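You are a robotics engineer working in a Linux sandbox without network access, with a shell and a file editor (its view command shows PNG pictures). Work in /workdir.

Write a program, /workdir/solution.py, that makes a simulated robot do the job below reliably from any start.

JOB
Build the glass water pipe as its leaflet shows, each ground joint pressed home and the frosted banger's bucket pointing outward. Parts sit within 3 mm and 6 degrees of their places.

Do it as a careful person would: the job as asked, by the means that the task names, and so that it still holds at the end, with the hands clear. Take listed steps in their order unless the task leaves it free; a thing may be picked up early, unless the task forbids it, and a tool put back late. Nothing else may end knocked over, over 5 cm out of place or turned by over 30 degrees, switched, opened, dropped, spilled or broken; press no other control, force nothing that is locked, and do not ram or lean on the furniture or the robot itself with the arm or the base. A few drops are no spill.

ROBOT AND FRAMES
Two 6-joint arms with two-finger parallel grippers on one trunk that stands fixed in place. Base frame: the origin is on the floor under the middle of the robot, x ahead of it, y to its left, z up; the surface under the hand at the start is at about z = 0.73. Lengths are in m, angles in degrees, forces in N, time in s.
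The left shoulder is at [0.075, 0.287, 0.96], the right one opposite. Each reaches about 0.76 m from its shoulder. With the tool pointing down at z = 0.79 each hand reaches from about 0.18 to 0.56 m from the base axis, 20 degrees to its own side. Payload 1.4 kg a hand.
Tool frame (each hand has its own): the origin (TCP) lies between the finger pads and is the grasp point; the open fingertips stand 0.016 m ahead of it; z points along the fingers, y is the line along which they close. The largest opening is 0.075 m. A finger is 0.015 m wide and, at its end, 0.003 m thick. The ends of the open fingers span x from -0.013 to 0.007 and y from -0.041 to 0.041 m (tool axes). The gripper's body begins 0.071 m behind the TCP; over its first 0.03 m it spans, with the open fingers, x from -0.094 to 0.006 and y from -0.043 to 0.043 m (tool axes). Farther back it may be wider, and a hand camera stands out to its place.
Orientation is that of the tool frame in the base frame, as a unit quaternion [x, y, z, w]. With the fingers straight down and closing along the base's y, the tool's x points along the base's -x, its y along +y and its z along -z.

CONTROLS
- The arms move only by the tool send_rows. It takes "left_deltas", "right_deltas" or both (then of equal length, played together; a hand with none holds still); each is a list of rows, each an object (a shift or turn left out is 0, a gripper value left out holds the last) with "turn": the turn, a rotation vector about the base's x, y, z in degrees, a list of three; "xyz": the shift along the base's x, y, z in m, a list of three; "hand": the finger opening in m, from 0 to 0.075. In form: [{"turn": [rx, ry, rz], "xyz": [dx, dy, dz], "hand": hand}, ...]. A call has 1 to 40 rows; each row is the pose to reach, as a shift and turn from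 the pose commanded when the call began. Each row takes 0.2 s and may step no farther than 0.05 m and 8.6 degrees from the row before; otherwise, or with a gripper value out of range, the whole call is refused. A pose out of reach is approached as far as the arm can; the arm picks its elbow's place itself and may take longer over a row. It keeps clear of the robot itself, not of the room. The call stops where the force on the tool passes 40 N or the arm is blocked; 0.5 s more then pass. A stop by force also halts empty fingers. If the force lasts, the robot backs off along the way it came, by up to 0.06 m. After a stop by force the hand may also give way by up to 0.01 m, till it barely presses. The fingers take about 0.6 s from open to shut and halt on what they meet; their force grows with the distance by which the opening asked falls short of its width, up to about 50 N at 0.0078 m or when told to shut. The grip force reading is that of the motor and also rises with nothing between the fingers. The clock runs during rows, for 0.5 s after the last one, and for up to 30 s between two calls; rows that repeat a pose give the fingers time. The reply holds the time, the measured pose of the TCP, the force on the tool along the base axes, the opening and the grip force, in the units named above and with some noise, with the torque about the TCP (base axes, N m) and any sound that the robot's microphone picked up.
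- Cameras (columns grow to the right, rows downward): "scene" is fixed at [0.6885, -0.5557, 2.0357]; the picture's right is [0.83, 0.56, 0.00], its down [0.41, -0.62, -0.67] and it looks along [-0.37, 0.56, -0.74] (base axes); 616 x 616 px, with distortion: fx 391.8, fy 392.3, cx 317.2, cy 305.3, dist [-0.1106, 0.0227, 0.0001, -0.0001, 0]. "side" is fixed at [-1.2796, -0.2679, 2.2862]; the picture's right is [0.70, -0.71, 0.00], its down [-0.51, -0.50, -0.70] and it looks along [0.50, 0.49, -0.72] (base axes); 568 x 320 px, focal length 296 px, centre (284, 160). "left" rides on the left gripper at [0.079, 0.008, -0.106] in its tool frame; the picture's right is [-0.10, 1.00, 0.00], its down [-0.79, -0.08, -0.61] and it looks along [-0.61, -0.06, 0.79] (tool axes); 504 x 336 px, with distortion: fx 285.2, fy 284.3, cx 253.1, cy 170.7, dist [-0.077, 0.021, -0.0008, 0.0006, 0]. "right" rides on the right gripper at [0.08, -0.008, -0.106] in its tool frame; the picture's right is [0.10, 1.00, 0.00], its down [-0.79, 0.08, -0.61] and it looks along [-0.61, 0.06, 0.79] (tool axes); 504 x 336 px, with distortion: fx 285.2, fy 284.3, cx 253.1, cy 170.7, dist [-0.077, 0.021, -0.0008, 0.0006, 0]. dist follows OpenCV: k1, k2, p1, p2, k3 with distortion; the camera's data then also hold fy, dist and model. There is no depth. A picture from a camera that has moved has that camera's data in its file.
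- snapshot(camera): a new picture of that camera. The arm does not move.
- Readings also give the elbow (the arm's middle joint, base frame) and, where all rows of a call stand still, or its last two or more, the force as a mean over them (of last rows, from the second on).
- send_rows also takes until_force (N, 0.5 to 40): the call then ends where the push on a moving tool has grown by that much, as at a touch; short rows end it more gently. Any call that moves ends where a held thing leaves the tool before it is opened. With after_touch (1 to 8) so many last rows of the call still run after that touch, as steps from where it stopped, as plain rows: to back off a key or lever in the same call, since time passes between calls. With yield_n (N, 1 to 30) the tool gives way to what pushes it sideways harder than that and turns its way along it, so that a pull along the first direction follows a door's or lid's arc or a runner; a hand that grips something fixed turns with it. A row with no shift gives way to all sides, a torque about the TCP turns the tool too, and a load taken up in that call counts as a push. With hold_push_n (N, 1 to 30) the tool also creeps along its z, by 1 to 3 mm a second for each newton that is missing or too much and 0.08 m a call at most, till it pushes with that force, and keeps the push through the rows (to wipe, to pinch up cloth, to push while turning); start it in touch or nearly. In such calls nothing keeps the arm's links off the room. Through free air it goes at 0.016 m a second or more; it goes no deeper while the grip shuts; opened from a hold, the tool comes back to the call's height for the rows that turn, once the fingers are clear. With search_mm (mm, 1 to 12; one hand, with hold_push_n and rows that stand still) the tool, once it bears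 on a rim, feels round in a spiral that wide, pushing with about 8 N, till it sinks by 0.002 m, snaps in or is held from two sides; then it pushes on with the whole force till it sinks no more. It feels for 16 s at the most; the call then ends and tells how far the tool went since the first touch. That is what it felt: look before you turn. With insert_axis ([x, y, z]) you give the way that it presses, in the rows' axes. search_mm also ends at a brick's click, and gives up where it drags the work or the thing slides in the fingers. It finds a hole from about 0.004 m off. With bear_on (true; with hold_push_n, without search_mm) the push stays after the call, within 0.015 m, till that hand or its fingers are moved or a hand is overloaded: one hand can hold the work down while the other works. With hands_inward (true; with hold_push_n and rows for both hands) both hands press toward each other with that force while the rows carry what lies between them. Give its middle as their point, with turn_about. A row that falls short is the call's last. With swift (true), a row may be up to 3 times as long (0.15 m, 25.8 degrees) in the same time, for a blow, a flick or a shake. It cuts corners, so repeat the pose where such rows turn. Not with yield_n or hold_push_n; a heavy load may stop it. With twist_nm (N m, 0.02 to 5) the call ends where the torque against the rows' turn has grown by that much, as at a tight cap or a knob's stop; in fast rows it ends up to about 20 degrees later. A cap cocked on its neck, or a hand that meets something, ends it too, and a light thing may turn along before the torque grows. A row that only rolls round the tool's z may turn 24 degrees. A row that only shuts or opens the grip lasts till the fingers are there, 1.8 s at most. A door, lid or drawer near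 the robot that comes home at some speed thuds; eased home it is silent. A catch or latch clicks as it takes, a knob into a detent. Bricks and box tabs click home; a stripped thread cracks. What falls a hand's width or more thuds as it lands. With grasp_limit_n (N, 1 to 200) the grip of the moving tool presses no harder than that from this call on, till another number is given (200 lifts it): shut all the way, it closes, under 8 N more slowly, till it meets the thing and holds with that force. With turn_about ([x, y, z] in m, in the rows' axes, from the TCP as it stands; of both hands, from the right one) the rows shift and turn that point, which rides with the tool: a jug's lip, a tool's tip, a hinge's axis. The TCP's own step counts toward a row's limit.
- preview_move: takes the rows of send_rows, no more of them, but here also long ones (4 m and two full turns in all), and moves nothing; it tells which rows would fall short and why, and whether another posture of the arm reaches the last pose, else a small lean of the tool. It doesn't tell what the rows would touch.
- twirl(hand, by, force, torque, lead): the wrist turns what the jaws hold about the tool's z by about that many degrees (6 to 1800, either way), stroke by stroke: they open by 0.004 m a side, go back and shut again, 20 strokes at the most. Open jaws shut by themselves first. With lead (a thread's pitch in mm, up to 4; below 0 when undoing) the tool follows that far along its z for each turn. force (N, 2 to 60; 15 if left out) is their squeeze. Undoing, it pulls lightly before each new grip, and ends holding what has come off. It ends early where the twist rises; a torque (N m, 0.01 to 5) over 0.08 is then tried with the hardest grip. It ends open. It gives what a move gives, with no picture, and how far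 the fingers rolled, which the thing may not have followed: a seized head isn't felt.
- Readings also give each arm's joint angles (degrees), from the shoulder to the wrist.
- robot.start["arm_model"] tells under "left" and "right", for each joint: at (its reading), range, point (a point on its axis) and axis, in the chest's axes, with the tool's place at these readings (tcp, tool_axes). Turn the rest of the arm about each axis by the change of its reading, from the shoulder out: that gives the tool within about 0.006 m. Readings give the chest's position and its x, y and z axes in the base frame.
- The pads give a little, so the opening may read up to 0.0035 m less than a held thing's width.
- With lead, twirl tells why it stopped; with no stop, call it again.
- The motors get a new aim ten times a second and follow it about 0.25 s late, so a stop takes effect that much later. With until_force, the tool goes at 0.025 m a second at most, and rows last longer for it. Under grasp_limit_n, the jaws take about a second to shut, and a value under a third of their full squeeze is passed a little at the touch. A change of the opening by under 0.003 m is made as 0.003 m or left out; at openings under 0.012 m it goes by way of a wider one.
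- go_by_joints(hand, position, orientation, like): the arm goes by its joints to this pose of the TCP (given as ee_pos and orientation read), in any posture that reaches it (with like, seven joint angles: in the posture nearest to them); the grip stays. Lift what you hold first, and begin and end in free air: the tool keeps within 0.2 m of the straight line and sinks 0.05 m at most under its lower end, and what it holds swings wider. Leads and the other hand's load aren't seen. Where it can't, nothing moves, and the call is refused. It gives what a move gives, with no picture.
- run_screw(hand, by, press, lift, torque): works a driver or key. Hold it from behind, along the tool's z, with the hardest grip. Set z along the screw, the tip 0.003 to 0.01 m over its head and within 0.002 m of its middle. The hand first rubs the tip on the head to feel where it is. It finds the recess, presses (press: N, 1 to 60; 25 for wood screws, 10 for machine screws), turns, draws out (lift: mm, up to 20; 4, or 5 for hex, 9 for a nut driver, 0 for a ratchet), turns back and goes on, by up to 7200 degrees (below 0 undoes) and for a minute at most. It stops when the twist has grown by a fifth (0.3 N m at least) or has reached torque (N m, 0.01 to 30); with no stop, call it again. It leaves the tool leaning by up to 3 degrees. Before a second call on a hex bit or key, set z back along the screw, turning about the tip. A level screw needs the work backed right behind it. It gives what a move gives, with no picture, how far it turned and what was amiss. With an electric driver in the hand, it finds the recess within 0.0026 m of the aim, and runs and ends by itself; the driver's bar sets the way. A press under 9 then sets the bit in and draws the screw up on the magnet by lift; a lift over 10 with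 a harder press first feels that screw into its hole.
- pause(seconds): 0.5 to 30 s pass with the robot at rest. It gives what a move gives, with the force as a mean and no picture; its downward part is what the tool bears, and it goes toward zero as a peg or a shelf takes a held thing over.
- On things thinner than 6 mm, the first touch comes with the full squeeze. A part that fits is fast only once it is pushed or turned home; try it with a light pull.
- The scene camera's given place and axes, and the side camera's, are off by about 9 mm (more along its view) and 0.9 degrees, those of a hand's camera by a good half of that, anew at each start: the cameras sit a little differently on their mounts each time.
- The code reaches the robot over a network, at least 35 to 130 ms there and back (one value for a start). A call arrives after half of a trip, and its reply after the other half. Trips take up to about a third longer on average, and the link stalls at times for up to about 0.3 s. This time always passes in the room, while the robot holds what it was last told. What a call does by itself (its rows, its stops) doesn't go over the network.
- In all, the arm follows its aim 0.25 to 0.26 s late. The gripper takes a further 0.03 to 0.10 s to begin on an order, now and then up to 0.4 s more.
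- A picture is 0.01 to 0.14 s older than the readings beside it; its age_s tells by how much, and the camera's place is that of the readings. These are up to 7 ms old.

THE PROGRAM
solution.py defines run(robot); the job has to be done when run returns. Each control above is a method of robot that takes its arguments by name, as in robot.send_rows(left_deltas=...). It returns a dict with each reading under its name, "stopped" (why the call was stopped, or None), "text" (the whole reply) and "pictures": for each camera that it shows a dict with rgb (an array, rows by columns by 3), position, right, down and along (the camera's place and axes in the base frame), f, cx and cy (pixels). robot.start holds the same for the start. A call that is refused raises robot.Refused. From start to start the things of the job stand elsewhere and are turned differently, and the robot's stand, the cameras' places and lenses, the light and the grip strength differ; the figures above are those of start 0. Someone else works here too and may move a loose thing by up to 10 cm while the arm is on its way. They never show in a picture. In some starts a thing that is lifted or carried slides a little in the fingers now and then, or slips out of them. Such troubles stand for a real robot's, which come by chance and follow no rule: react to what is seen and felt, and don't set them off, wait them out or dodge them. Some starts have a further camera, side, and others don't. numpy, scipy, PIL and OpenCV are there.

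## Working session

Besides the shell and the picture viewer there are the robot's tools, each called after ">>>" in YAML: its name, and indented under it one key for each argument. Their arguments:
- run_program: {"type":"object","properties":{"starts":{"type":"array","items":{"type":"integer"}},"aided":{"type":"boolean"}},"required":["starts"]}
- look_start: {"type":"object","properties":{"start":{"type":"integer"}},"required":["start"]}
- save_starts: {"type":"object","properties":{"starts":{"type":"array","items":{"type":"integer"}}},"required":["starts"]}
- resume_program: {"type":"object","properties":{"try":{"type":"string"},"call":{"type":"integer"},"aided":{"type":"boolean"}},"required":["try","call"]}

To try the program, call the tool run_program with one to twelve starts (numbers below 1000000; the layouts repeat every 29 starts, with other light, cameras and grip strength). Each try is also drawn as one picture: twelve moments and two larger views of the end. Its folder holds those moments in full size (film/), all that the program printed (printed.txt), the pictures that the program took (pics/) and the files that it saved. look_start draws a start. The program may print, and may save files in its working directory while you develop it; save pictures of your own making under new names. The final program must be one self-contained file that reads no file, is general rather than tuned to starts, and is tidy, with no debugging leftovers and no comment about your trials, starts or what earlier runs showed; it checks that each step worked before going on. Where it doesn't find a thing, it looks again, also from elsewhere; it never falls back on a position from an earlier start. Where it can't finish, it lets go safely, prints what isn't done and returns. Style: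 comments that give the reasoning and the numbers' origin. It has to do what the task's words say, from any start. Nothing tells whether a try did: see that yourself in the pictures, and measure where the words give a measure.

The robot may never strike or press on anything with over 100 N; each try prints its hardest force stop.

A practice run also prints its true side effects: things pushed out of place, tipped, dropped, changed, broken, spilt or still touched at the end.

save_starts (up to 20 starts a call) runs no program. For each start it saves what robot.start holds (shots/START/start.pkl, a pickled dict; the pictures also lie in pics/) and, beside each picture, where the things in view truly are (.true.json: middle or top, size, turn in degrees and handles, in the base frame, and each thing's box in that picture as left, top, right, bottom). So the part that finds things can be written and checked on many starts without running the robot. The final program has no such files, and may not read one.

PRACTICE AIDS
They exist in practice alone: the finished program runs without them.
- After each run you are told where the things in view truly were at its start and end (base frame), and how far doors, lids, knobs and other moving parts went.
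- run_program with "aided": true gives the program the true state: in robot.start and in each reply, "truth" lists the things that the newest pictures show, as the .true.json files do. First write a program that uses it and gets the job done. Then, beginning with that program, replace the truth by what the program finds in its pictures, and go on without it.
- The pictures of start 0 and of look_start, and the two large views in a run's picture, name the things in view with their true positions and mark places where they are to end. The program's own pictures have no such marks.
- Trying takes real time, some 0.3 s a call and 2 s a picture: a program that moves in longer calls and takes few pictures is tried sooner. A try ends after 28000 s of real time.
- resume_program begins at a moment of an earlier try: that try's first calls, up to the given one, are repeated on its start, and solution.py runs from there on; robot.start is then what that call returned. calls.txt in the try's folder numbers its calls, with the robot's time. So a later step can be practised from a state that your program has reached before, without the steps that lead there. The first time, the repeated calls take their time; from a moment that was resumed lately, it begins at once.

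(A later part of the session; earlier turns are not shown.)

```bash
cd /workdir && export OMP_NUM_THREADS=1 OPENBLAS_NUM_THREADS=1; python3 enterstat.py 022 2>&1 | tail -30; python3 pressstat.py 022 2>&1 | tail -30; grep -h "set_opening\|swing\|PRINT" runs/022_*/log.txt | awk '{$1="";$2="";print}' | sort | uniq -c | sort -rn | head -20
```

```text
022_start1479
  frosted banger put yaw 89 pitch 15 [(-1.1, -2.5, 26.1)]
022_start1480
  frosted banger put yaw 81 pitch 21 [(1.5, 1.2, 19.8), (-1.9, 0.6, 19.8), (-2.6, 1.7, 19.8)]
022_start1484
022_start1486
022_start1490
022_start1492
  frosted banger put yaw -84 pitch 28 [(7.1, -5.4, 21.6), (7.0, -4.9, 20.9)]
022_start1493
  banger liner put yaw 25 pitch 4 [(3.9, 1.5, 25.9)]
022_start1494
  banger liner put yaw 24 pitch 45 [(2.8, 1.5, 24.1)]
022_start1501
  blue chamber put yaw 40 pitch 24 [(2.8, 1.3, 21.3)]
  short downstem put yaw -25 pitch 54 [(3.0, -2.1, 36.9)]
  short downstem put yaw -25 pitch 54 [(2.5, -1.2, 18.0), (1.2, -0.7, 24.9)]
022_start1502
022_start1505
  reclaim catcher put yaw 37 pitch 25 [(3.4, 2.6, 21.2), (2.7, 1.7, 21.1)]
  long downstem put yaw 42 pitch 65 [(2.1, 2.6, 19.2)]
  blue chamber put yaw 38 pitch 45 [(0.7, -2.5, 42.0)]
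  second diffuser put yaw -25 pitch 44 [(2.5, -0.2, 26.4)]
022_start1507
  second diffuser put yaw 38 pitch 35 [(-3.0, -0.3, 32.1)]
022_start1479 reclaim catcher put yaw 44 pitch 54 [7.1] False tilt true 0 est 0.2 left [0.4 -0.2 1.9]
022_start1480 long downstem put yaw 38 pitch 55 [3.3, 5.4] False tilt true 1 est 0.2 left [0.6 1.1 1.2]
022_start1480 small ash catcher put yaw -63 pitch 74 [3.5, 4.7] False tilt true 1 est 1.1 left [1.2 -1.5 2.2]
022_start1480 round bowl put yaw 48 pitch 54 [5.3] False tilt true 1 est 0.7 left [0.3 0.0 1.8]
022_start1480 straight mouthpiece put yaw 35 pitch 54 [3.6, 4.6] False tilt true 1 est 0.3 left [0.8 0.4 2.5]
022_start1484 long downstem put yaw -13 pitch 44 [5.0] False tilt true 1 est 0.6 left [0.5 -0.0 1.2]
022_start1484 short downstem put yaw -20 pitch 44 [3.6, 4.4] False tilt true 1 est 0.3 left [0.4 -0.6 1.0]
022_start1484 straight mouthpiece put yaw 46 pitch 54 [2.7, 3.5, 4.0] False tilt true 3 est 2.2 left [4.0 5.1 3.0]
022_start1486 long downstem put yaw 47 pitch 44 [3.2, 7.5] False tilt true 0 est 0.6 left [0.7 0.8 1.1]
022_start1486 short downstem put yaw 47 pitch 54 [3.6, 5.1] False tilt true 1 est 0.7 left [0.5 0.9 1.0]
022_start1490 short downstem put yaw 56 pitch 55 [3.5, 5.9] False tilt true 1 est 0.6 left [0.4 0.8 0.7]
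022_start1492 blue chamber put yaw 48 pitch 44 [3.6, 4.2] False tilt true 0 est 0.5 left [0.6 0.1 1.7]
022_start1492 straight mouthpiece put yaw -27 pitch 55 [2.5, 4.0, 4.6] False tilt true 2 est 0.6 left [1.2 0.6 2.0]
022_start1493 reclaim catcher put yaw -20 pitch 55 [5.5, 7.8, 11.6] True tilt true 0 est 0.5 left [0.1 0.1 0.3]
022_start1494 reclaim catcher put yaw 31 pitch 55 [4.2, 7.2] False tilt true 0 est 0.7 left [0.7 0.5 1.8]
022_start1494 long downstem put yaw 18 pitch 75 [3.6, 4.0] False tilt true 1 est 0.6 left [1.0 -0.3 1.2]
022_start1494 straight mouthpiece put yaw 32 pitch 55 [3.4, 4.4, 4.9] False tilt true 2 est 1.9 left [5.2 3.7 1.9]
022_start1501 frosted banger put yaw -90 pitch 45 [6.3, 8.9, 13.5] True tilt true 0 est 0.4 left [-0.1 -0.1 0.2]
022_start1501 short downstem put yaw -25 pitch 54 [3.7, 4.3] False tilt true 0 est 0.6 left [0.9 -0.2 0.6]
022_start1501 straight mouthpiece put yaw 30 pitch 44 [3.2, 3.7, 5.5] False tilt true 0 est 0.5 left [0.9 0.6 1.2]
022_start1502 reclaim catcher put yaw 55 pitch 54 [6.0] False tilt true 2 est 0.4 left [-0.0 0.1 2.0]
022_start1502 short downstem put yaw 46 pitch 74 [4.2, 3.9] False tilt true 0 est 0.7 left [0.7 0.8 0.4]
022_start1502 round bowl put yaw -32 pitch 45 [4.2, 4.6] False tilt true 1 est 0.7 left [0.7 -0.6 1.5]
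022_start1505 long downstem put yaw 42 pitch 65 [0.6, 3.6] False tilt true 0 est 1.4 left [1.7 1.4 1.4]
022_start1505 blue chamber put yaw 38 pitch 45 [4.3, 3.1] False tilt true 1 est 0.5 left [0.3 0.8 2.2]
022_start1505 short downstem put yaw 27 pitch 75 [3.4, 4.7, 6.0] False tilt true 1 est 1.4 left [2.1 0.2 0.6]
022_start1505 straight mouthpiece put yaw -24 pitch 54 [3.5, 5.0, 4.2] False tilt true 5 est 4.2 left [13.8 -3.9 2.0]
022_start1507 long downstem put yaw 41 pitch 45 [3.8, 13.9] True tilt true 0 est 0.1 left [0.0 0.0 -0.4]
022_start1507 straight mouthpiece put yaw 33 pitch 55 [3.8, 2.9] False tilt true 1 est 1.1 left [-0.1 -0.2 2.1]
      1   swing 1.2s -> ag 0.48 tilt 4
      1   swing 1.2s -> ag 0.45 tilt 1
      1   swing 1.1s -> ag 0.49 tilt 1
      1   swing 1.1s -> ag 0.49 tilt 0
      1   swing 1.1s -> ag 0.42 tilt 2
      1   swing 1.1s -> ag 0.39 tilt 0
      1   swing 1.0s -> ag 0.47 tilt 0
      1   swing 1.0s -> ag 0.43 tilt 0
      1   swing 0.6s -> ag 0.46 tilt 2
      1   set_opening left True 0.17s
      1   PRINT left [] clock 997 cpu 125 real 1899 pics 221
      1   PRINT left [] clock 968 cpu 127 real 1787 pics 210
      1   PRINT left [] clock 960 cpu 123 real 1783 pics 215
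      1   PRINT left [] clock 923 cpu 133 real 1730 pics 212
      1   PRINT left [] clock 916 cpu 119 real 1631 pics 202
      1   PRINT left [] clock 897 cpu 128 real 1616 pics 200
      1   PRINT left [] clock 1127 cpu 155 real 2031 pics 242
      1   PRINT left [] clock 1082 cpu 147 real 1895 pics 214
      1   PRINT left [] clock 1061 cpu 136 real 1861 pics 222
      1   PRINT left [] clock 1044 cpu 130 real 1910 pics 243
```

```bash
cd /workdir && cat src/00_head.py src/10_math.py src/20_kin.py src/30_solids.py src/40_kit.py
```

```text
"""Builds the stacking glass water pipe in the order of its leaflet.

A joint takes a part only within about 2 mm, while the arms' readings are off by several times that. So all work is
done by sight. The hand cameras' pictures are split into the looks of the kit's things, the outlines of their known
shapes are fitted to those, and the same fit keeps track of the arms' own errors. One hand carries a part while the
other one's camera watches the joint from the side. A ground joint is pressed until it is heard to snap home.
No place is assumed: the base, the racks and the parts are looked for, and looked for again when they have moved.
"""
import base64
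import copy
import functools
import itertools
import lzma

import cv2
import numpy as np
from numpy.lib.stride_tricks import sliding_window_view
from scipy.sparse.csgraph import dijkstra
from scipy.spatial import ConvexHull
from scipy.spatial.transform import Rotation

# ----------------------------------------------------------------------------- rigid motions
# A pose is a 4 x 4 matrix. Most helpers also take stacks of them, for the planner's sake.

UP = np.array([0.0, 0.0, 1.0])
MM = 1e-3
DEG = np.pi / 180


def length(v):
    return np.linalg.norm(v, axis=-1)


def unit(v):
    return v / (length(v)[..., None] + 1e-12)


def skew(v):
    return np.array([[0, -v[2], v[1]], [v[2], 0, -v[0]], [-v[1], v[0], 0]])


def turn(rotvec):
    """Rotation matrix of a rotation vector in radians."""
    rotvec = np.array(rotvec, float)
    return Rotation.from_rotvec(rotvec.reshape(-1, 3)).as_matrix().reshape(rotvec.shape + (3,))


def rotvec_of(matrix):
    return Rotation.from_matrix(matrix).as_rotvec()


def frame(place=(0, 0, 0), axes=np.eye(3)):
    pose = np.zeros(np.broadcast_shapes(np.shape(place)[:-1], np.shape(axes)[:-2]) + (4, 4))
    pose[..., :3, :3], pose[..., :3, 3], pose[..., 3, 3] = axes, place, 1
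    return pose


def upright(place, yaw=0.0):
    return frame(place, turn(np.multiply.outer(yaw, UP)))


def shifted(pose, by):
    return frame(pose[..., :3, 3] + by, pose[..., :3, :3])


def inverse(pose):
    back = pose[..., :3, :3].swapaxes(-1, -2)
    return frame(-(back @ pose[..., :3, 3:])[..., 0], back)


def carry(pose, points):
    """Points given in a pose's frame, seen from outside it."""
    moved = np.asarray(points) @ pose[..., :3, :3].swapaxes(-1, -2)
    return moved + (pose[:, None, :3, 3] if pose.ndim == moved.ndim == 3 else pose[..., :3, 3])


def nudge(step):
    """The small motion with this shift and rotation vector."""
    return frame(step[:3], turn(step[3:]))


def adjoint(pose):
    """Maps a small motion in a frame's own axes to the same motion about the world's origin."""
    out = np.zeros((6, 6))
    out[:3, :3] = out[3:, 3:] = pose[:3, :3]
    out[:3, 3:] = skew(pose[:3, 3]) @ pose[:3, :3]
    return out


def between(a, b):
    """Shift and rotation vector, in the world's axes, that lead from pose a to pose b."""
    return (b - a)[:3, 3], rotvec_of(b[:3, :3] @ a[:3, :3].T)


def moved_by(pose, shift, rotvec):
    return frame(pose[:3, 3] + shift, turn(rotvec) @ pose[:3, :3])


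def angle_between(a, b):
    return np.arccos(np.clip((unit(a) * unit(b)).sum(-1), -1, 1))


def swing(a, b):
    """The shortest rotation that takes direction a to direction b."""
    axis = np.cross(a, b)
    if length(axis) < 1e-9:
        axis = np.cross(a, [0.36, 0.48, 0.8]) * 1e-9
    return turn(unit(axis * 1e6) * np.arctan2(length(axis), a @ b))


def heading(v):
    return np.arctan2(v[..., 1], v[..., 0])


def wrapped(angle):
    return (angle + np.pi) % (2 * np.pi) - np.pi


def tool_axes(yaw, pitch):
    """Fingers closing level, pointing along this heading, pitched this far forward of straight down."""
    return turn(np.multiply.outer(yaw, UP)) @ turn(np.multiply.outer(np.pi - pitch, (0, 1, 0)))


def combinations(*choices):
    """Every combination of these values, one flat array for each."""
    return [values.ravel() for values in np.meshgrid(*choices, indexing="ij")]


# ----------------------------------------------------------------------------- the arms
# Joint ranges and link lengths are those of robot.start["arm_model"], turned back to zero angles.
# side is 1 for the left arm and -1 for the right one, its mirror image.

JOINT_LOW = np.array([-148, -88, 2, -88, 2, -118]) * DEG
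JOINT_HIGH = np.array([173, 118, 175, 88, 178, 118]) * DEG
ELBOW_STRAIGHT = np.arctan2(0.06, 0.245)
UPPER_ARM, FOREARM, WRIST_LINK, TOOL_LENGTH, TOOL_OFFSET = 0.264, np.hypot(0.06, 0.245), 0.074, 0.1663, 0.044
# Per N m, what each joint gives beyond its reading: fitted to where the hand cameras find themselves in many postures.
GIVE = np.array([0, 0.044, 0.05, 0.36, 0.88, 0]) * DEG
# N m per radian with which each joint follows its aim: the force reading over the joints' lag while pressing.
STIFFNESS = np.array([80, 80, 80, 10, 10, 10])
MOST_LAG = 12 * DEG  # from about 13 degrees between a joint and its aim, the arm counts as blocked
SHOULDER = {side: np.array([0.06, 0.3 * side, 0.96]) for side in (1, -1)}


def arm_plane(yaw):
    """The level directions along and across the upright plane in which the arm folds."""
    c, s = np.cos(yaw), np.sin(yaw)
    return np.stack([c, s, 0 * c], -1), np.stack([-s, c, 0 * c], -1)


def leaning(angle, first, second):
    return np.cos(angle)[..., None] * first + np.sin(angle)[..., None] * second


def forward(side, q):
    """Tool pose, and a point on each joint's axis with its direction."""
    q1, q2, q3, q4, q5, q6 = np.moveaxis(q, -1, 0)
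    out, across = arm_plane(-side * q1)
    link, hinge = leaning(q2 + q3 + q4, UP, out), leaning(q2 + q3 + q4, out, -UP)
    z = leaning(q5, -side * across, link)
    x = leaning(-side * q6, hinge, np.cross(z, hinge))
    shoulder = SHOULDER[side] + 0.02 * out
    elbow = shoulder + UPPER_ARM * leaning(q2, UP, out)
    fourth = elbow + FOREARM * leaning(q2 + q3 - ELBOW_STRAIGHT, UP, out)
    wrist = fourth + WRIST_LINK * link
    tool = frame(wrist + TOOL_OFFSET * x + TOOL_LENGTH * z, np.stack([x, np.cross(z, x), z], -1))
    points = np.stack([shoulder - 0.02 * out, shoulder, elbow, fourth, wrist, wrist + 0.035 * z], -2)
    return tool, points, np.stack([0 * out - side * UP, across, across, across, -side * hinge, -side * z], -2)


def joints_for(side, pose):
    """Joint angles, elbow up, for a tool pose; out of reach the elbow comes out overstretched."""
    x, z = pose[..., :3, 0], pose[..., :3, 2]
    wrist = pose[..., :3, 3] - TOOL_OFFSET * x - TOOL_LENGTH * z - SHOULDER[side]
    out, across = arm_plane(heading(wrist))
    lean = np.arctan2((z * out).sum(-1), z[..., 2]) % (2 * np.pi)
    reach = (wrist * out).sum(-1) - WRIST_LINK * np.sin(lean) - 0.02
    rise = wrist[..., 2] - WRIST_LINK * np.cos(lean)
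    cosine = (reach ** 2 + rise ** 2 - UPPER_ARM ** 2 - FOREARM ** 2) / (2 * UPPER_ARM * FOREARM)
    bend = np.where(cosine <= 1, np.arccos(np.clip(cosine, -1, 1)), 1 - cosine)
    q2 = np.arctan2(reach, rise) - np.arctan2(FOREARM * np.sin(bend), UPPER_ARM + FOREARM * np.cos(bend))
    q3 = bend + ELBOW_STRAIGHT
    hinge = leaning(lean, out, -UP)
    roll = np.arctan2((x * np.cross(z, hinge)).sum(-1), (x * hinge).sum(-1))
    return np.stack([-side * heading(wrist), q2, q3, lean - q2 - q3, angle_between(z, -side * across), -side * roll], -1)


def joint_margin(q):
    """How far, as an angle, the nearest joint is from its stop. The elbow counts half from straight,
    where a few degrees give next to no further reach, and stops short of folding onto the trunk.
    The fifth joint keeps away from its ends, where the fourth and sixth line up."""
    elbow, fifth = q[..., 2], q[..., 4]
    return np.minimum.reduce([np.minimum(q - JOINT_LOW, JOINT_HIGH - q).min(-1), 150 * DEG - elbow,
                              (elbow - ELBOW_STRAIGHT) / 2 - 5 * DEG, 75 * DEG - abs(fifth - 90 * DEG)])


def sag(q):
    """By how much each joint gives under the arm's weight: the torque in N m, from rough masses, times GIVE."""
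    _, q2, q3, q4, q5, _ = np.moveaxis(q, -1, 0)
    fourth = np.sin(q2 + q3 + q4) * (1.125 + 0.59 * np.sin(q5))
    third = fourth + 5.07 * np.sin(q2 + q3 - ELBOW_STRAIGHT)
    return GIVE * np.stack([0 * q2, third + 8.29 * np.sin(q2), third, fourth, -0.59 * np.cos(q5) * np.cos(q2 + q3 + q4), 0 * q2], -1)


def lag_per_newton(points, axes, through):
    """By how much each joint has to be aimed past its place for a push straight down through a point."""
    return (np.cross(axes, through - points) @ -UP) * (1 / STIFFNESS + GIVE)


def calibration(side):
    """The readings are right, on average, for a tool that points down in the middle of its workspace. An error in a
    joint thus comes with a small motion of the whole arm about its shoulder that makes up for it there.
    Gives that motion for each joint's error, and for the sag."""
    places = np.transpose(combinations((0.34, 0.49), (0.2 * side, 0.43 * side), (0.89, 1.07)))
    q = joints_for(side, frame(places, tool_axes(0.0, 0.0)))
    _, points, axes = forward(side, q)
    by_joint = np.cross(axes, places[:, None] - points).swapaxes(1, 2)
    undo = -np.linalg.pinv(np.concatenate([np.c_[np.eye(3), skew(SHOULDER[side] - place)] for place in places]))
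    return undo @ by_joint.reshape(-1, 6), undo @ (by_joint @ sag(q)[..., None]).ravel()


# ----------------------------------------------------------------------------- solids
# Each solid can give its outline as seen from a place, the distance along rays to it and the
# clearance of points from it. All three work in the solid's own frame.

class Lathe:
    """Solid of revolution about z, from (height, radius) pairs in mm."""

    def __init__(self, look, profile, pose=None):
        self.look, self.pose = look, frame() if pose is None else pose
        self.z, self.r = (np.array(profile, float) * MM).T
        sloped = np.flatnonzero(np.diff(self.z) > 1e-6)
        self.z0, self.z1, self.r0 = self.z[sloped], self.z[sloped + 1], self.r[sloped]
        self.slope = (self.r[sloped + 1] - self.r0) / (self.z1 - self.z0)
        self.middle = UP * (self.z[0] + self.z[-1]) / 2
        self.radius = np.hypot(self.z - self.middle[2], self.r).max()

    def skin(self):
        """Rings of points over the surface, some 10 mm apart, one of each ring on the x axis."""
        way = np.r_[0, np.cumsum(np.hypot(np.diff(self.z), np.diff(self.r)))]
        stops = np.unique(np.concatenate([np.linspace(a, b, 2 + int((b - a) / 0.012)) for a, b in zip(way, way[1:])]))
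        stops, angles = combinations(stops, np.arange(8) * np.pi / 4)
        r = np.interp(stops, way, self.r)
        return np.c_[r * np.cos(angles), r * np.sin(angles), np.interp(stops, way, self.z)]

    def outline(self, eye, spacing):
        """Points that may lie on the outline, with the outline's direction and an outward direction."""
        cosine = (self.r0 + self.slope * (eye[2] - self.z0)) / max(np.hypot(*eye[:2]), 1e-9)
        rows = []
        for z0, z1, r0, slope, c in zip(self.z0, self.z1, self.r0, self.slope, cosine):
            count = int(round(np.hypot(1, slope) * (z1 - z0) / spacing))
            for sign in (-1, 1) if abs(c) < 1 and count else ():
                dz = (np.arange(count) + 0.5) / count * (z1 - z0)
                rows.append(np.broadcast_arrays(z0 + dz, r0 + slope * dz, heading(eye) + sign * np.arccos(c), slope, 0))
        for z, r in zip(self.z, self.r):
            count = max(int(2 * np.pi * r / spacing), 6)
            rows.append(np.broadcast_arrays(z, r, (np.arange(count) + 0.5) * 2 * np.pi / count, 0, 1))
        z, r, angle, slope, is_rim = np.concatenate(rows, 1)
        c, s = np.cos(angle), np.sin(angle)
        along = np.where(is_rim[:, None] > 0, np.c_[-s, c, 0 * c], np.c_[slope * c, slope * s, 1 + 0 * c])
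        points = np.c_[r * c, r * s, z]
        # A rim seen edge on has no outside of its own, so outward also means away from the middle.
        return points, along, np.c_[c, s, is_rim * np.sign(z - self.middle[2]) * 0.02]

    def hit(self, eye, rays):
        dz = np.where(abs(rays[:, 2:]) < 1e-9, 1e-9, rays[:, 2:])
        ta, tb = (self.z0 - eye[2]) / dz, (self.z1 - eye[2]) / dz
        enter, leave = np.minimum(ta, tb), np.maximum(ta, tb)
        r_eye, r_rate = self.r0 + self.slope * (eye[2] - self.z0), self.slope * dz
        a = (rays[:, :2] ** 2).sum(1)[:, None] - r_rate ** 2
        b = (rays[:, :2] @ eye[:2])[:, None] - r_eye * r_rate
        c = eye[:2] @ eye[:2] - r_eye ** 2
        square = b * b - a * c
        wall = (-b - np.sqrt(np.maximum(square, 0))) / np.where(abs(a) < 1e-12, 1e-12, a)
        t = np.where((a * enter + 2 * b) * enter + c < 0, enter,
                     np.where((square > 0) & (wall > enter) & (wall < leave), wall, np.inf))
        return np.where(t > 0, t, np.inf).min(1)

    def clearance(self, points):
        z = points[:, 2:]
        nearest = np.clip(z, self.z0, self.z1)
        beside = np.hypot(points[:, :1], points[:, 1:2]) - self.r0 - self.slope * (nearest - self.z0)
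        return np.where(z == nearest, beside, np.hypot(np.maximum(beside, 0), z - nearest)).min(1)


class Block:
    """Convex hull of corner points in mm."""

    def __init__(self, look, corners, pose=None):
        self.look, self.pose = look, frame() if pose is None else pose
        self.corners = np.array(corners, float) * MM
        hull = ConvexHull(self.corners)
        self.planes = np.unique(hull.equations.round(7), axis=0)
        self.middle = (self.corners.min(0) + self.corners.max(0)) / 2
        self.radius = length(self.corners - self.middle).max()
        edges = [(np.delete(hull.simplices[f], k), hull.equations[[f, g]]) for f in range(hull.nsimplex)
                 for k, g in enumerate(hull.neighbors[f]) if f < g]
        self.ends = self.corners[np.array([edge[0] for edge in edges])]
        self.faces = np.array([edge[1] for edge in edges])

    def skin(self):
        return self.corners

    def outline(self, eye, spacing):
        facing = self.faces @ np.append(eye, 1) > 0
        edges = np.flatnonzero(facing[:, 0] != facing[:, 1])
        along = self.ends[edges, 1] - self.ends[edges, 0]
        counts = np.ceil(length(along) / spacing).astype(int)
        which = np.repeat(np.arange(len(edges)), counts)
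        share = (np.arange(len(which)) - (np.cumsum(counts) - counts)[which] + 0.5) / counts[which]
        points = self.ends[edges[which], 0] + share[:, None] * along[which]
        return points, unit(along[which]), self.faces[edges[which], :, :3].sum(1)

    def hit(self, eye, rays):
        rate = rays @ self.planes[:, :3].T
        t = -(self.planes @ np.append(eye, 1)) / np.where(abs(rate) < 1e-12, 1e-12, rate)
        enter, leave = np.where(rate < 0, t, -np.inf).max(1), np.where(rate >= 0, t, np.inf).min(1)
        return np.where((enter < leave) & (enter > 0), enter, np.inf)

    def clearance(self, points):
        return (points @ self.planes[:, :3].T + self.planes[:, 3]).max(1)


def box(look, xs, ys, zs):
    return Block(look, [(x, y, z) for x in xs for y in ys for z in zs])


def rod(look, start, end, radius):
    start, end = np.array(start, float), np.array(end, float)
    return Lathe(look, [(0, radius), (length(end - start), radius)], frame(start * MM, swing(UP, unit(end - start))))


def first_hit(solids, pose, eye, rays):
    """Distance along each unit ray from eye to these solids, which stand at pose."""
    nearest = np.full(len(rays), np.inf)
    for solid in solids:
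        back = inverse(pose @ solid.pose)
        origin, local = carry(back, eye), rays @ back[:3, :3].T
        toward = solid.middle - origin
        near = np.flatnonzero(toward @ toward - np.maximum(local @ toward, 0) ** 2 < solid.radius ** 2)
        if len(near):
            nearest[near] = np.minimum(nearest[near], solid.hit(origin, local[near]))
    return nearest


def clearance_from(solids, pose, points, enough=0.08):
    """Distance of each point from these solids, which stand at pose, not counted beyond enough."""
    nearest, squares = np.full(len(points), enough), np.einsum("ij,ij->i", points, points)
    for solid in solids:
        place = pose @ solid.pose
        middle = carry(place, solid.middle)
        near = np.flatnonzero(squares - points @ (2 * middle) < (solid.radius + enough) ** 2 - middle @ middle)
        if len(near):
            nearest[near] = np.minimum(nearest[near], solid.clearance(carry(inverse(place), points[near])))
    return nearest


# ----------------------------------------------------------------------------- the kit
# Sizes are in mm, each in the thing's own frame. They are measured from outlines in close hand-camera pictures.

TABLE_Z = 0.73
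BENCH_HALF_WIDTH = 0.66  # the wall stands 0.70 m beside the kit's middle
(OTHER, PAPER, BAMBOO, PLATE, CLEAR, RED, BLUE, GREEN, TEAL, PURPLE, AMBER, YELLOW, PINK, BLACK, IVORY) = range(15)
# Seen from the kit's middle, the bench's far right corner holds a heap of cloth, which is simply kept out of.
CORNER = [box(OTHER, (30, 400), (-700, -440), (0, 160))]
RACK_TOP = 29 * MM
RACK = [box(BAMBOO, (-90, 90), (-100, 100), (4, 29))]
LEAFLET = [Block(PAPER, [(x, side * y, z) for x, y, z in ((-96, 210, 0), (38, 210, 265), (96, 150, 0)) for side in (-1, 1)])]
BASE = [Block(PLATE, [(sx * (23 + 25 * np.cos(a)), sy * (85 + 25 * np.sin(a)), z) for sx in (-1, 1) for sy in (-1, 1)
                      for a in np.linspace(0, np.pi / 2, 7) for z in (0, 10.7)]),
        Lathe(CLEAR, [(11, 34), (44, 34), (54, 26), (58, 18.5), (85, 18.5)]),
        Lathe(CLEAR, [(11, 13.3), (78, 13.3)], frame((0, 0.08, 0))),
        Lathe(CLEAR, [(11, 13.3), (78, 13.3)], frame((0, -0.08, 0))),
        rod(CLEAR, (0, 33, 26), (0, 67, 26), 6), rod(CLEAR, (0, -33, 26), (0, -67, 26), 6)]
CHAMBER = [(0, 13.1), (21, 14.1), (21, 19.5), (29, 24), (52, 24), (55, 18.5), (81, 18.5)]
DIFFUSER = [(0, 12.8), (3.5, 12.8), (3.5, 4), (30, 4), (30, 6), (47, 6)]
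SHAPES = {
    "long downstem": [Lathe(RED, [(0, 6.1), (35, 6.1), (35, 8.1), (56, 9.1), (56, 11.7), (81, 11.7)])],
    "small ash catcher": [Lathe(CLEAR, [(0, 6.2), (21, 7.1), (21, 19), (55, 19), (55, 12.5), (79, 12.5)])],
    "short downstem": [Lathe(BLUE, [(0, 6.1), (19, 6.1), (19, 8.1), (40, 9.1), (40, 11.7), (65, 11.7)])],
    "round bowl": [Lathe(YELLOW, [(0, 6.2), (21, 7.1), (21, 11.3), (31, 16), (49, 16)])],
    "bowl lid": [Lathe(BLACK, [(0, 10), (8, 10), (8, 16), (12, 16), (12, 6.7), (27, 6.7)])],
    "first diffuser": [Lathe(AMBER, DIFFUSER)],
    "second diffuser": [Lathe(AMBER, DIFFUSER)],
    "blue chamber": [Lathe(BLUE, CHAMBER)],
    "green chamber": [Lathe(GREEN, CHAMBER)],
    "straight mouthpiece": [Lathe(TEAL, [(0, 13.1), (21, 14.1), (21, 18.8), (42, 15.8), (84, 15), (93, 20), (99, 20)])],
    "reclaim catcher": [Lathe(PURPLE, [(0, 8.1), (21, 9.1), (21, 15), (43, 15), (43, 11), (67, 11)])],
    "frosted banger": [Lathe(CLEAR, [(0, 6.2), (21, 7.1), (21, 9.6), (24, 9.6), (24, 5.3), (37, 5.3)]),
                       rod(CLEAR, (0, 0, 35.5), (0, -2.8, 42.6), 5.3), rod(CLEAR, (0, -2.2, 42), (0, -9.3, 44.8), 5.3),
                       rod(CLEAR, (0, -8, 44.8), (0, -30, 44.8), 5.3),
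                       Lathe(CLEAR, [(22, 15), (55, 15)], frame((0, -0.044, 0)))],
    "banger liner": [Lathe(IVORY, [(0, 10.8), (25, 10.8), (25, 15), (37, 15)])],
    "bubble cap": [Lathe(PINK, [(0, 7), (8, 7), (8, 13.5), (17, 13.5), (22, 10.5), (26, 6), (40, 6)])],
}
# Each part's hole: rack (1 left, -1 right), row, column, height of the part's foot.
SLOTS = {"long downstem": (1, 1, -1, 4), "small ash catcher": (1, 1, 0, 8), "green chamber": (1, 1, 1, 8),
         "short downstem": (1, 0, -1, 4), "round bowl": (1, 0, 0, 8), "first diffuser": (1, -1, -1, 4),
         "bowl lid": (1, -1, 0, 21), "reclaim catcher": (-1, 1, 1, 8), "straight mouthpiece": (-1, 1, 0, 8),
         "blue chamber": (-1, 1, -1, 8), "frosted banger": (-1, 0, 1, 8), "banger liner": (-1, -1, 1, 4),
         "bubble cap": (-1, -1, 0, 21), "second diffuser": (-1, -1, -1, 4)}
# As the leaflet shows: what takes each part, where its foot then is in that one's frame, how deep it is in the socket.
SEATS = {"first diffuser": ("base", (0, 0, 57), 28), "reclaim catcher": ("base", (0, -80, 57), 21),
         "long downstem": ("base", (0, 80, 22.5), 56), "blue chamber": ("base", (0, 0, 64), 21),
         "frosted banger": ("reclaim catcher", (0, 0, 46), 21), "small ash catcher": ("long downstem", (0, 0, 60), 21),
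         "second diffuser": ("blue chamber", (0, 0, 53), 28), "banger liner": ("frosted banger", (0, -44, 29), 25),
         "short downstem": ("small ash catcher", (0, 0, 40), 40), "green chamber": ("blue chamber", (0, 0, 60), 21),
         "bubble cap": ("banger liner", (0, 0, 29), 8), "round bowl": ("short downstem", (0, 0, 44), 21),
         "bowl lid": ("round bowl", (0, 0, 41), 8), "straight mouthpiece": ("green chamber", (0, 0, 60.5), 21)}
# How high over its seat each part's foot is clear of everything; a diffuser's stem stands 19 mm out of its socket.
CLEAR_HEIGHTS = {name: (depth + 19 * name.endswith("chamber")) * MM for name, (_, _, depth) in SEATS.items()}
# The heights over its seat at which a part can land on the socket's rim: with its foot, a downstem also with its cone.
LEDGES = {name: [depth * MM] + [21 * MM] * name.endswith("downstem") for name, (_, _, depth) in SEATS.items()}
# The leaflet's steps 2 to 6. Within a step the order is free; this one leaves the hand most room.
STEPS = [list(SEATS)[first:first + 3] for first in range(0, len(SEATS), 3)]
# These lie loose in their sockets; all other joints are ground cones that snap home.
DROP_IN = {"first diffuser", "second diffuser", "banger liner", "bubble cap", "bowl lid"}


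def slot_pose(name):
    _, row, column, foot = SLOTS[name]
    return frame((0.062 * row, 0.068 * column, foot * MM))
```

```bash
cd /workdir && cat src/50_world.py src/52_view.py
```

```text
# ----------------------------------------------------------------------------- the gripper

# Camera in the tool's frame as the robot reports it: shift and rotation vector.
MOUNT = {1: (0.0794, 0.0077, -0.107, -0.4967, -0.5474, 1.6014), -1: (0.0797, -0.0077, -0.106, -0.5333, -0.484, 1.4153)}
# Edges of the left gripper's fingers that its camera sees against the background, triangulated
# from pictures at several openings: finger (sign of y), outward direction, corners in mm with y
# counted from that finger's face. The right gripper is the mirror image.
FINGER_EDGES = [
    (-1, (0, -1, 0), [(8.2, -1.7, 9.7), (8.2, -5.2, -10.5), (8.3, -6.1, -15.9), (8.5, -17.2, -42.9),
                      (8.4, -23.1, -56.4), (8.2, -23.2, -63.2)]),
    (1, (0, 1, 0), [(8.0, 2.2, 9.9), (8.1, 5.2, -7.8), (7.7, 6.8, -14.8), (6.6, 22.0, -48.5), (6.6, 23.0, -53.1),
                    (6.2, 23.4, -66.1)]),
    (-1, (0, 1, 0), [(5.5, -0.3, 14.9), (-6.4, -0.1, 13.9)]),
    (1, (0, -1, 0), [(6.7, 0.1, 14.1), (-6.1, 0.2, 15.2)]),
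    (-1, (0, 1, 0), [(-8.9, -0.1, 9.8), (-17.4, -0.1, 0.2), (-30.1, -0.9, -13.9), (-46.8, -2.0, -32.3),
                     (-53.2, -2.4, -39.9)]),
    (1, (0, -1, 0), [(-9.4, 0.1, 9.9), (-17.4, 0.0, 0.1), (-29.5, 0.8, -13.3), (-43.3, 1.8, -28.3)]),
    (1, (0, 0, 1), [(8.3, -29.4, -65.9), (8.2, -13.3, -65.8)])]
# Cross-sections of a finger in mm: place along z, x of its far edge, thickness.
FINGER_SECTIONS = [(14.5, -6.5, 1.4), (-14, -30, 6), (-52, -63, 22.5), (-71, -90, 23.3)]
FINGER = [[(x, y, z) for z, far, thick in pair for x, y in ((8, 0), (8, thick), (far, 0), (far, thick * 0.8))]
          for pair in zip(FINGER_SECTIONS, FINGER_SECTIONS[1:])]
FINGERS = {sign: [Block(OTHER, np.array(piece) * (1, sign, 1)) for piece in FINGER] for sign in (-1, 1)}
HAND_BODY = [box(OTHER, (-94, 8), (-43, 43), (-92, -65)), rod(OTHER, (-44, 0, -92), (-44, 0, -200), 33)]
HAND_CAMERA = [box(OTHER, (0, 70), (-8, 8), (-130, -115)), box(OTHER, (65, 105), (-26, 26), (-135, -100))]
WRIST_MOTOR = 0.075  # it stands out along the fifth joint's axis
LINKS = [[rod(OTHER, (0, 0, -25), (0, 0, reach / MM + 25), 38)] for reach in (UPPER_ARM, FOREARM, WRIST_LINK, WRIST_MOTOR)]
PLATFORM = [box(OTHER, (-80, 160), (-410, 410), (820, 910))]


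def hand_spheres():
    """The gripper as spheres in the tool's frame: middles when shut, radii, and the way (along y) that each opens."""
    z, far, thick = np.array(FINGER_SECTIONS[::-1]).T
    spheres = []
    for at in np.r_[15.5, 11, 5, -2, -9, -17, -27, -38, -50, -62]:
        edge, wall = np.interp(at, z, far) - 1, np.interp(at, z, thick) + 0.5
        spheres += [(x, sign * y, at, 0, sign) for x in np.linspace(8, edge, 2 + int((8 - edge) / 13))
                    for y in (0, wall) for sign in (-1, 1)]
    spheres += [(x, y, -82, 14, 0) for x in np.linspace(-84, -3, 5) for y in np.linspace(-36, 36, 4)]
    spheres += [(-44, 0, at, 40, 0) for at in (-115, -140, -166)]
    spheres += [(x, 0, -122, 10, 0) for x in (10, 35, 60)] + [(85, y, -114, 21, 0) for y in (-8, 8)]
    spheres = np.array(spheres)
    return spheres[:, :3] * MM, spheres[:, 3] * MM, spheres[:, 4]


HAND_POINTS, HAND_RADII, HAND_OPENS = hand_spheres()


def hand_points(poses, opening):
    """The spheres' middles for a stack of tool poses, with one opening or one for each."""
    spread = np.multiply.outer(opening / 2, HAND_OPENS)[..., None] * poses[:, None, :3, 1]
    return carry(poses, HAND_POINTS) + spread


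# ----------------------------------------------------------------------------- what is where

class Body:
    """A rigid thing. Its pose is kept relative to what bears it: a rack, the part below or a hand."""

    def __init__(self, name, solids, first):
        self.name, self.solids, self.states = name, solids, slice(first, first + 6)
        self.parent, self.local, self.missed = None, None, False
        self.round = len(solids) == 1 and isinstance(solids[0], Lathe)
        self.looks = sorted({solid.look for solid in solids})
        self.skin = np.concatenate([carry(solid.pose, solid.skin()) for solid in solids])
        self.middle = (self.skin.min(0) + self.skin.max(0)) / 2
        self.radius = length(self.skin - self.middle).max()

    @property
    def known(self):
        return self.local is not None and (self.parent is None or self.parent.known)

    @property
    def lost(self):
        """A thing that was missed at its place stays an obstacle there until it is found again."""
        return self.local is None or self.missed or self.parent is not None and self.parent.lost

    @property
    def pose(self):
        return self.local if self.parent is None else self.parent.pose @ self.local

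    @property
    def centre(self):
        return carry(self.pose, self.middle)

    def rides_on(self, body):
        return self is body or isinstance(self.parent, Body) and self.parent.rides_on(body)

    def sensitivity(self, size):
        """How the body moves in the world with each of the estimated states."""
        out = np.zeros((6, size)) if self.parent is None else self.parent.sensitivity(size)
        out[:, self.states] = adjoint(self.pose)
        return out

    def save(self):
        return self.local

    def restore(self, saved, step):
        self.local = None if saved is None else saved @ nudge(step)


class Arm:
    """An arm's readings and the errors in them: the camera's seat (6), the joints' zeros (6),
    the place of the whole arm (6) and the play that each joint happens to sit in (6)."""
    known, lost = True, False
    # Standard deviations. Together they make up the millimetres and 2 to 6 degrees by which the readings are off.
    PLAY = np.array([0.15, 0.08, 0.1, 0.15, 0.2, 0.2]) * DEG
    SPREAD = np.r_[np.array([3.5, 3.5, 5.5]) * MM, [0.35 * DEG] * 3, [0.45 * DEG] * 3, [2 * DEG] * 3, [1 * MM] * 3,
                   [0.12 * DEG] * 3, PLAY]

    def __init__(self, name, side, first):
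        self.name, self.side, self.states = name, side, slice(first, first + 24)
        self.errors, self.shoulder = np.zeros(24), frame(SHOULDER[side])
        self.for_zeros, self.for_sag = calibration(side)
        self.q = self.q_seen = self.read = self.reported_mount = self.opening = None

    def set_read(self, pose):
        self.read, self.q = pose, joints_for(self.side, pose)
        self.restore(self.errors, 0)

    def save(self):
        return self.errors

    def restore(self, saved, step):
        self.errors = saved + step
        camera, zeros, place, play = self.errors.reshape(4, 6)
        self.mount, self.slack = nudge(np.array(MOUNT[self.side])) @ nudge(camera), zeros + play
        self.stand = self.shoulder @ nudge(self.for_zeros @ zeros + self.for_sag + place) @ inverse(self.shoulder)
        self.pose, self.points, self.axes = self.placed(self.q)

    def placed(self, q):
        """Like forward: where the arm truly is when it reads q."""
        tool, points, axes = forward(self.side, q + self.slack + sag(q))
        return self.stand @ tool, carry(self.stand, points), axes @ self.stand[:3, :3].T

    def reading_at(self, pose):
        """The joint angles that the arm reads when its tool truly is at pose."""
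        q = joints_for(self.side, inverse(self.stand) @ pose) - self.slack
        return q - sag(q)

    def hand(self):
        """The gripper as groups of solids with their poses."""
        fingers = [(FINGERS[sign], self.pose @ frame((0, sign * self.opening / 2, 0))) for sign in (-1, 1)]
        return fingers + [(HAND_BODY, self.pose)]

    def whole(self):
        ways = np.r_[np.diff(self.points[1:5], axis=0), self.side * self.axes[4:5]]
        links = [(solids, frame(start, swing(UP, unit(way)))) for solids, start, way in zip(LINKS, self.points[1:], ways)]
        return self.hand() + [(HAND_CAMERA, self.pose)] + links

    def sensitivity(self, size):
        out = np.zeros((6, size))
        joints = np.c_[np.cross(self.points, self.axes), self.axes].T
        whole = adjoint(self.shoulder)
        out[:, self.states][:, 6:] = np.c_[joints + whole @ self.for_zeros, whole, joints]
        return out

    @property
    def camera(self):
        return self.pose @ self.mount

    def camera_sensitivity(self, size):
        out = self.sensitivity(size)
        out[:, self.states][:, :6] = adjoint(self.camera)
        return out

    def finger_outline(self):
        rows = []
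        for sign, outward, corners in FINGER_EDGES:
            corners = np.array(corners) * MM + (0, sign * self.opening / 2, 0)
            for a, b in zip(corners, corners[1:]):
                count = int(np.clip(length(b - a) / (2.5 * MM), 2, 8))
                rows += [np.r_[a + (k + 0.5) / count * (b - a), unit(b - a), outward] for k in range(count)]
        rows = np.array(rows) * np.tile((1, self.side, 1), 3)
        return rows[:, :3], rows[:, 3:6], rows[:, 6:]


class World:
    """All poses and the arms' errors in one Kalman filter that is fed with outlines in pictures."""

    def __init__(self):
        self.arms = {1: Arm("left", 1, 0), -1: Arm("right", -1, 24)}
        shapes = dict(SHAPES, **{"base": BASE, "left rack": RACK, "right rack": RACK, "leaflet": LEAFLET})
        self.bodies = {name: Body(name, solids, 48 + 6 * k) for k, (name, solids) in enumerate(shapes.items())}
        self.base, self.racks = self.bodies["base"], {1: self.bodies["left rack"], -1: self.bodies["right rack"]}
        self.bench = None  # the kit's middle, which is where the base is first seen
        self.size = 48 + 6 * len(self.bodies)
        self.covariance = np.diag(np.r_[Arm.SPREAD, Arm.SPREAD, np.zeros(self.size - 48)] ** 2)
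        self.nodes = list(self.arms.values()) + list(self.bodies.values())

    def known_bodies(self):
        return [body for body in self.bodies.values() if body.known]

    def seat(self, part):
        """Where the part belongs, turned like the base: that points the banger's bucket outward."""
        parent, foot, _ = SEATS[part.name]
        return frame(carry(self.bodies[parent].pose, np.array(foot) * MM), self.base.pose[:3, :3])

    def in_socket(self, part):
        return part.parent is self.bodies[SEATS[part.name][0]]

    def holes(self, body):
        """The places that are made for a part, each as what has the hole and the part's pose in it."""
        if body.name in SEATS:
            rack, below = self.racks[SLOTS[body.name][0]], self.bodies[SEATS[body.name][0]]
            if not rack.lost:
                yield rack, rack.pose @ slot_pose(body.name)
            if not below.lost and below.rides_on(self.base):
                yield below, self.seat(body)

    def put(self, body, parent, pose, spread, about=None):
        """Start afresh with this body at pose."""
        body.parent, body.missed = parent, False
        body.local = pose if parent is None else inverse(parent.pose) @ pose
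        self.covariance[body.states] = 0
        self.covariance[:, body.states] = 0
        self.loosen(body, spread, about)

    def loosen(self, body, spread, about=None):
        """Allow for a shift (mm) and a turn (degrees) in the frame about, or else upright about its middle."""
        about = frame(body.centre) if about is None else about
        root = adjoint(inverse(body.pose) @ about) * spread * np.repeat([MM, DEG], 3)
        root[5] *= not body.round
        self.covariance[body.states, body.states] += root @ root.T

    def save(self):
        return self.covariance.copy(), [(node, vars(node).copy()) for node in self.nodes]

    def restore(self, saved):
        self.covariance = saved[0].copy()
        for node, state in saved[1]:
            vars(node).update(state)

    def age(self, arm):
        """A joint that has moved by a degree or so has forgotten where in its play it sat."""
        moved = np.inf if arm.q_seen is None else abs(arm.q - arm.q_seen)
        keep, arm.q_seen = 0.97 * np.exp(-moved / (1.5 * DEG)) * np.ones(6), arm.q
        play = np.arange(arm.states.stop - 6, arm.states.stop)
        self.covariance[play] *= keep[:, None]
        self.covariance[:, play] *= keep
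        self.covariance[play, play] += (1 - keep ** 2) * Arm.PLAY ** 2
        arm.restore(arm.errors * np.r_[np.ones(18), keep], 0)

    def screens(self, arm):
        """Every solid that can hide a thing from this arm's camera, as (owner, solid, pose)."""
        other = self.arms[-arm.side]
        groups = ([(body, body.solids, body.pose) for body in self.bodies.values() if not body.lost]
                  + [(arm, *group) for group in arm.hand()] + [(other, *group) for group in other.whole()])
        return [(owner, solid, pose) for owner, solids, pose in groups for solid in solids]

    def outlines(self, view, bodies, spacing=4):
        """Where the bodies show against another look, a point each spacing pixels:
        world points, pixels, outward normals, looks and the index of the body."""
        camera = view.arm.camera
        eye, found = camera[:3, 3], [np.zeros((0, 11))]
        for index, body in enumerate(bodies):
            for solid in body.solids:
                place = body.pose @ solid.pose
                ahead = carry(inverse(camera) @ place, solid.middle)
                if ahead[2] + solid.radius < 0.02 or np.hypot(*ahead[:2]) - 1.6 * solid.radius > 1.2 * ahead[2]:
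                    continue
                step = spacing * max(length(ahead), 0.08) / view.focal * (1.5 if isinstance(solid, Block) else 1)
                points, along, outward = solid.outline(carry(inverse(place), eye), step)
                found.append(np.c_[carry(place, points), along @ place[:3, :3].T, outward @ place[:3, :3].T,
                                   np.tile((solid.look, index), (len(points), 1))])
        found = np.concatenate(found)
        pixels, normals, keep = view.normals(camera, found[:, :3], found[:, 3:6], found[:, 6:9])
        points, pixels, normals, (looks, owners) = found[keep, :3], pixels[keep], normals[keep], found[keep, 9:].T.astype(int)
        rays = view.rays(camera, np.concatenate([pixels + by * normals for by in (0.4, 2.5, -1.5)]))
        keep, distance = np.ones(len(points), bool), length(points - eye) - 0.7 * MM
        for owner, solid, pose in self.screens(view.arm):
            beside, outside, inside = first_hit([solid], pose, eye, rays).reshape(3, -1)
            alike, own = looks == solid.look, owners == (bodies.index(owner) if owner in bodies else -1)
            keep &= np.where(alike & own, np.isinf(beside),
                             (np.minimum(outside, inside) > distance) & (np.isinf(outside) | ~alike))
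        return points[keep], pixels[keep], normals[keep], looks[keep], owners[keep]

    def measure(self, view, bodies):
        """For each body in view and for the camera's own fingers: the outline (pixels, normals, looks), how
        a motion of the body against the camera shifts it, and how the states make that motion."""
        arm, terms = view.arm, {}
        points, pixels, normals, looks, owners = self.outlines(view, bodies)
        pieces = [(body, *(each[owners == k] for each in (points, pixels, normals, looks))) for k, body in enumerate(bodies)]
        live = arm is self.arms[arm.side]
        if live:
            points, along, outward = arm.finger_outline()
            pixels, normals, keep = view.normals(arm.mount, points, along, outward)
            pieces.append((arm, carry(arm.pose, points[keep]), pixels[keep], normals[keep], np.full(keep.sum(), OTHER)))
        for body, points, *outline in pieces:
            if len(points) > 3:
                pull = view.gradients(arm.camera, points, outline[1])
                chain = body.sensitivity(self.size) - live * arm.camera_sensitivity(self.size)
                terms[view, body] = outline, np.c_[pull, np.cross(points, pull)], chain
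        return terms

    def shown(self, views, body):
        """For each point in view on the outline of the body, and of all that it bears: is it there within 2 pixels?"""
        shown, family = [np.zeros(0, bool)], [each for each in self.bodies.values() if not each.lost and each.rides_on(body)]
        for view in views:
            _, pixels, normals, looks, _ = self.outlines(view, family)
            if len(pixels):
                shown.append(view.edges(pixels, normals, looks, 2)[1] > 0)
        return np.concatenate(shown)

    def agreement(self, views, body):
        """The share of that outline that is there; low, too, where little of it is in view."""
        shown = self.shown(views, body)
        return shown.sum() / (len(shown) + 5)

    def fit(self, views, bodies):
        """Update from these views, seeking each outline within ever fewer pixels. An outline
        that still disagrees in the end belongs to something that has moved, and is left out."""
        saved = [node.save() for node in self.nodes]
        values, vectors = np.linalg.eigh(self.covariance)
        root = (vectors * np.sqrt(np.maximum(values, 0)))[:, values > 1e-14]
        step, information, widest = np.zeros(root.shape[1]), np.eye(root.shape[1]), np.inf
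        for most in (45, 30, 18, 10, 5, 3):
            if most > 1.5 * widest:
                continue
            terms, widest = [], 0
            for view in views:
                for outline, slopes, chain in self.measure(view, bodies).values():
                    chain = chain @ root
                    reach = min(most, 8 + 4 * np.sqrt((slopes @ (chain @ chain.T) * slopes).sum(1).mean()))
                    misfit, trust = view.edges(*outline, int(reach))
                    widest = max(widest, reach)
                    if most > 5 or ((abs(misfit) < most / 2) & (trust > 0)).mean() > 0.3:
                        terms.append((misfit, trust, slopes, chain, max(0.6, reach / 5)))
            start = step
            for _ in range(4):
                information, pull = np.eye(len(step)), -step
                for misfit, trust, slopes, chain, scale in terms:
                    left = misfit - slopes @ (chain @ (step - start))
                    # Neighbouring points share their errors: an outline counts as some 25 points at most.
                    weight = trust / (1 + (left / scale) ** 2) ** 1.5 / (scale ** 2 * (1 + len(left) / 25))
                    information = information + chain.T @ (slopes.T @ (weight[:, None] * slopes)) @ chain
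                    pull = pull + chain.T @ (slopes.T @ (weight * left))
                step = step + np.linalg.solve(information, pull)
            change = root @ step
            for node, before in zip(self.nodes, saved):
                node.restore(before, change[node.states])
        self.covariance = root @ np.linalg.solve(information, root.T)
        return step @ step


# ----------------------------------------------------------------------------- seeing

def segment(rgb):
    """The chance of each look, for blocks of 2 x 2 pixels, by the small U-Net at the end of this file.
    Glass has no colour or edge of its own to go by, so it has to be told from its surroundings."""
    layers = iter(network())

    def layer(x):
        kernel, bias = next(layers)
        rim = len(kernel) // 2
        windows = sliding_window_view(np.pad(x, ((rim, rim), (rim, rim), (0, 0))), kernel.shape[:2], (0, 1))
        return np.tensordot(windows, kernel, ((3, 4, 2), (0, 1, 2))) + bias

    def block(x):
        x = np.maximum(x, 0)
        return np.maximum(x + layer(x), 0)

    def fold(x):
        return x.reshape(len(x) // 2, 2, x.shape[1] // 2, -1).swapaxes(1, 2).reshape(len(x) // 2, x.shape[1] // 2, -1)

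    def unfold(x):
        return x.reshape(*x.shape[:2], 2, -1).swapaxes(1, 2).reshape(2 * len(x), 2 * x.shape[1], -1)

    rows, columns = rgb.shape[:2]
    x = (np.sqrt(rgb / white_of(rgb) + 0.02) - 0.7) @ np.array([[1, 1, 1], [4, 0, -4], [-3, 6, -3]]).T
    levels = [np.pad(x.astype(np.float32), ((0, -rows % 16), (0, -columns % 16), (0, 0)))]
    for _ in range(4):
        levels.append(block(layer(fold(levels[-1]))))
    x = block(levels.pop())
    for finer in levels[:0:-1]:
        x = block(unfold(layer(x)) + finer)
    x = layer(np.maximum(layer(x), 0))[:rows // 2, :columns // 2]
    x = np.exp(x - x.max(2, keepdims=True))
    return np.moveaxis(x / x.sum(2, keepdims=True), 2, 0).copy()


def white_of(rgb):
    """The brightness of the table and the wall, which fill most of any picture."""
    return max(np.percentile(rgb[::4, ::4].mean(2), 85), 1)


def sample(image, pixels):
    pixels = np.asarray(pixels, np.float32)
    return cv2.remap(image, pixels[..., 0], pixels[..., 1], cv2.INTER_LINEAR, borderMode=cv2.BORDER_REPLICATE)


class View:
    """One picture of a hand's camera, with what it shows and the way between points and pixels."""

    def __init__(self, arm, picture):
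        self.arm, self.rgb = arm, picture["rgb"]
        self.focal, self.centre = picture["f"], np.array([picture["cx"], picture["cy"]])
        self.scale = np.array([picture["f"], picture.get("fy", picture["f"])])
        self.dist = np.array(picture.get("dist", np.zeros(5)), float)
        self.extent = np.array(self.rgb.shape[1::-1])
        self.chances = segment(self.rgb)
        self.clutter = self.chances[CLEAR:].sum(0)  # any of the parts
        # The fingers are dark; their edge lies half way between the darkest and the brightest nearby.
        shade = cv2.GaussianBlur((self.rgb.mean(2) / white_of(self.rgb)).astype(np.float32), (0, 0), 0.7)
        low, high = cv2.erode(shade, np.ones((7, 7))), cv2.dilate(shade, np.ones((7, 7)))
        self.darkness = 0.5 + 2 * (np.where((low < 0.45) & (high - low > 0.2), (low + high) / 2, 0.45) - shade)

    def chance(self, look, pixels):
        return sample(self.darkness, pixels) if look == OTHER else sample(self.chances[look], (pixels - 0.5) / 2)

    def edges(self, pixels, normals, looks, reach):
        """How far out along each normal its look ends, the nearest end within reach, and how sharply (0: not at all)."""
        steps = np.arange(-reach, reach + 1)
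        spots = pixels[:, None] + normals[:, None] * steps[:, None]
        profiles = np.zeros(spots.shape[:2])
        for look in set(looks):
            profiles[looks == look] = self.chance(look, spots[looks == look])
        inner, outer = profiles[:, :-1] - 0.5, 0.5 - profiles[:, 1:]
        ends = (inner >= 0) & (outer > 0) & self.inside(spots[:, 1:], 1)
        # Where a rack or the plate gives way to a part, it is only hidden and does not end.
        ends &= ~np.isin(looks, (BAMBOO, PLATE))[:, None] | (sample(self.clutter, (spots[:, 1:] - 0.5) / 2) < 0.25)
        places = steps[:-1] + inner / np.maximum(inner + outer, 1e-9) * ends
        nearest = np.arange(len(pixels)), np.where(ends, abs(places), np.inf).argmin(1)
        return places[nearest], ends[nearest] * np.clip((inner + outer)[nearest] / 0.25, 0, 1)

    def distort(self, flat):
        k1, k2, p1, p2, k3 = self.dist
        x, y = flat[..., 0], flat[..., 1]
        rr = np.minimum(x * x + y * y, 2.5)
        grow = 1 + rr * (k1 + rr * (k2 + rr * k3))
        return np.stack([x * grow + 2 * p1 * x * y + p2 * (rr + 2 * x * x),
                         y * grow + p1 * (rr + 2 * y * y) + 2 * p2 * x * y], -1)

    def project(self, camera, points):
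        local = carry(inverse(camera), points)
        return self.distort(local[..., :2] / np.maximum(local[..., 2:], 1e-3)) * self.scale + self.centre

    def rays(self, camera, pixels):
        flat = bent = (pixels - self.centre) / self.scale
        for _ in range(4):
            flat = flat + bent - self.distort(flat)
        return unit(np.c_[flat, np.ones(len(flat))] @ camera[:3, :3].T)

    def inside(self, pixels, border=3):
        return ((pixels > border) & (pixels < self.extent - 1 - border)).all(-1)

    def normals(self, camera, points, along, outward):
        """Pixels of outline points, their outward normals in the picture, and which are in view."""
        pixels = self.project(camera, points)
        normals = unit((self.project(camera, points + 1e-4 * along) - pixels)[:, ::-1] * (1e3, -1e3))
        normals *= np.where(((self.project(camera, points + 1e-4 * outward) - pixels) * normals).sum(1) < 0, -1, 1)[:, None]
        return pixels, normals, self.inside(pixels) & ((points - camera[:3, 3]) @ camera[:3, 2] > 0.02)

    def gradients(self, camera, points, normals):
        """Pixels that each point's picture moves along its normal for each metre that it moves."""
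        moved = self.project(camera, points[:, None] + 1e-5 * np.eye(3)) - self.project(camera, points)[:, None]
        return (moved * normals[:, None]).sum(2) / 1e-5
```

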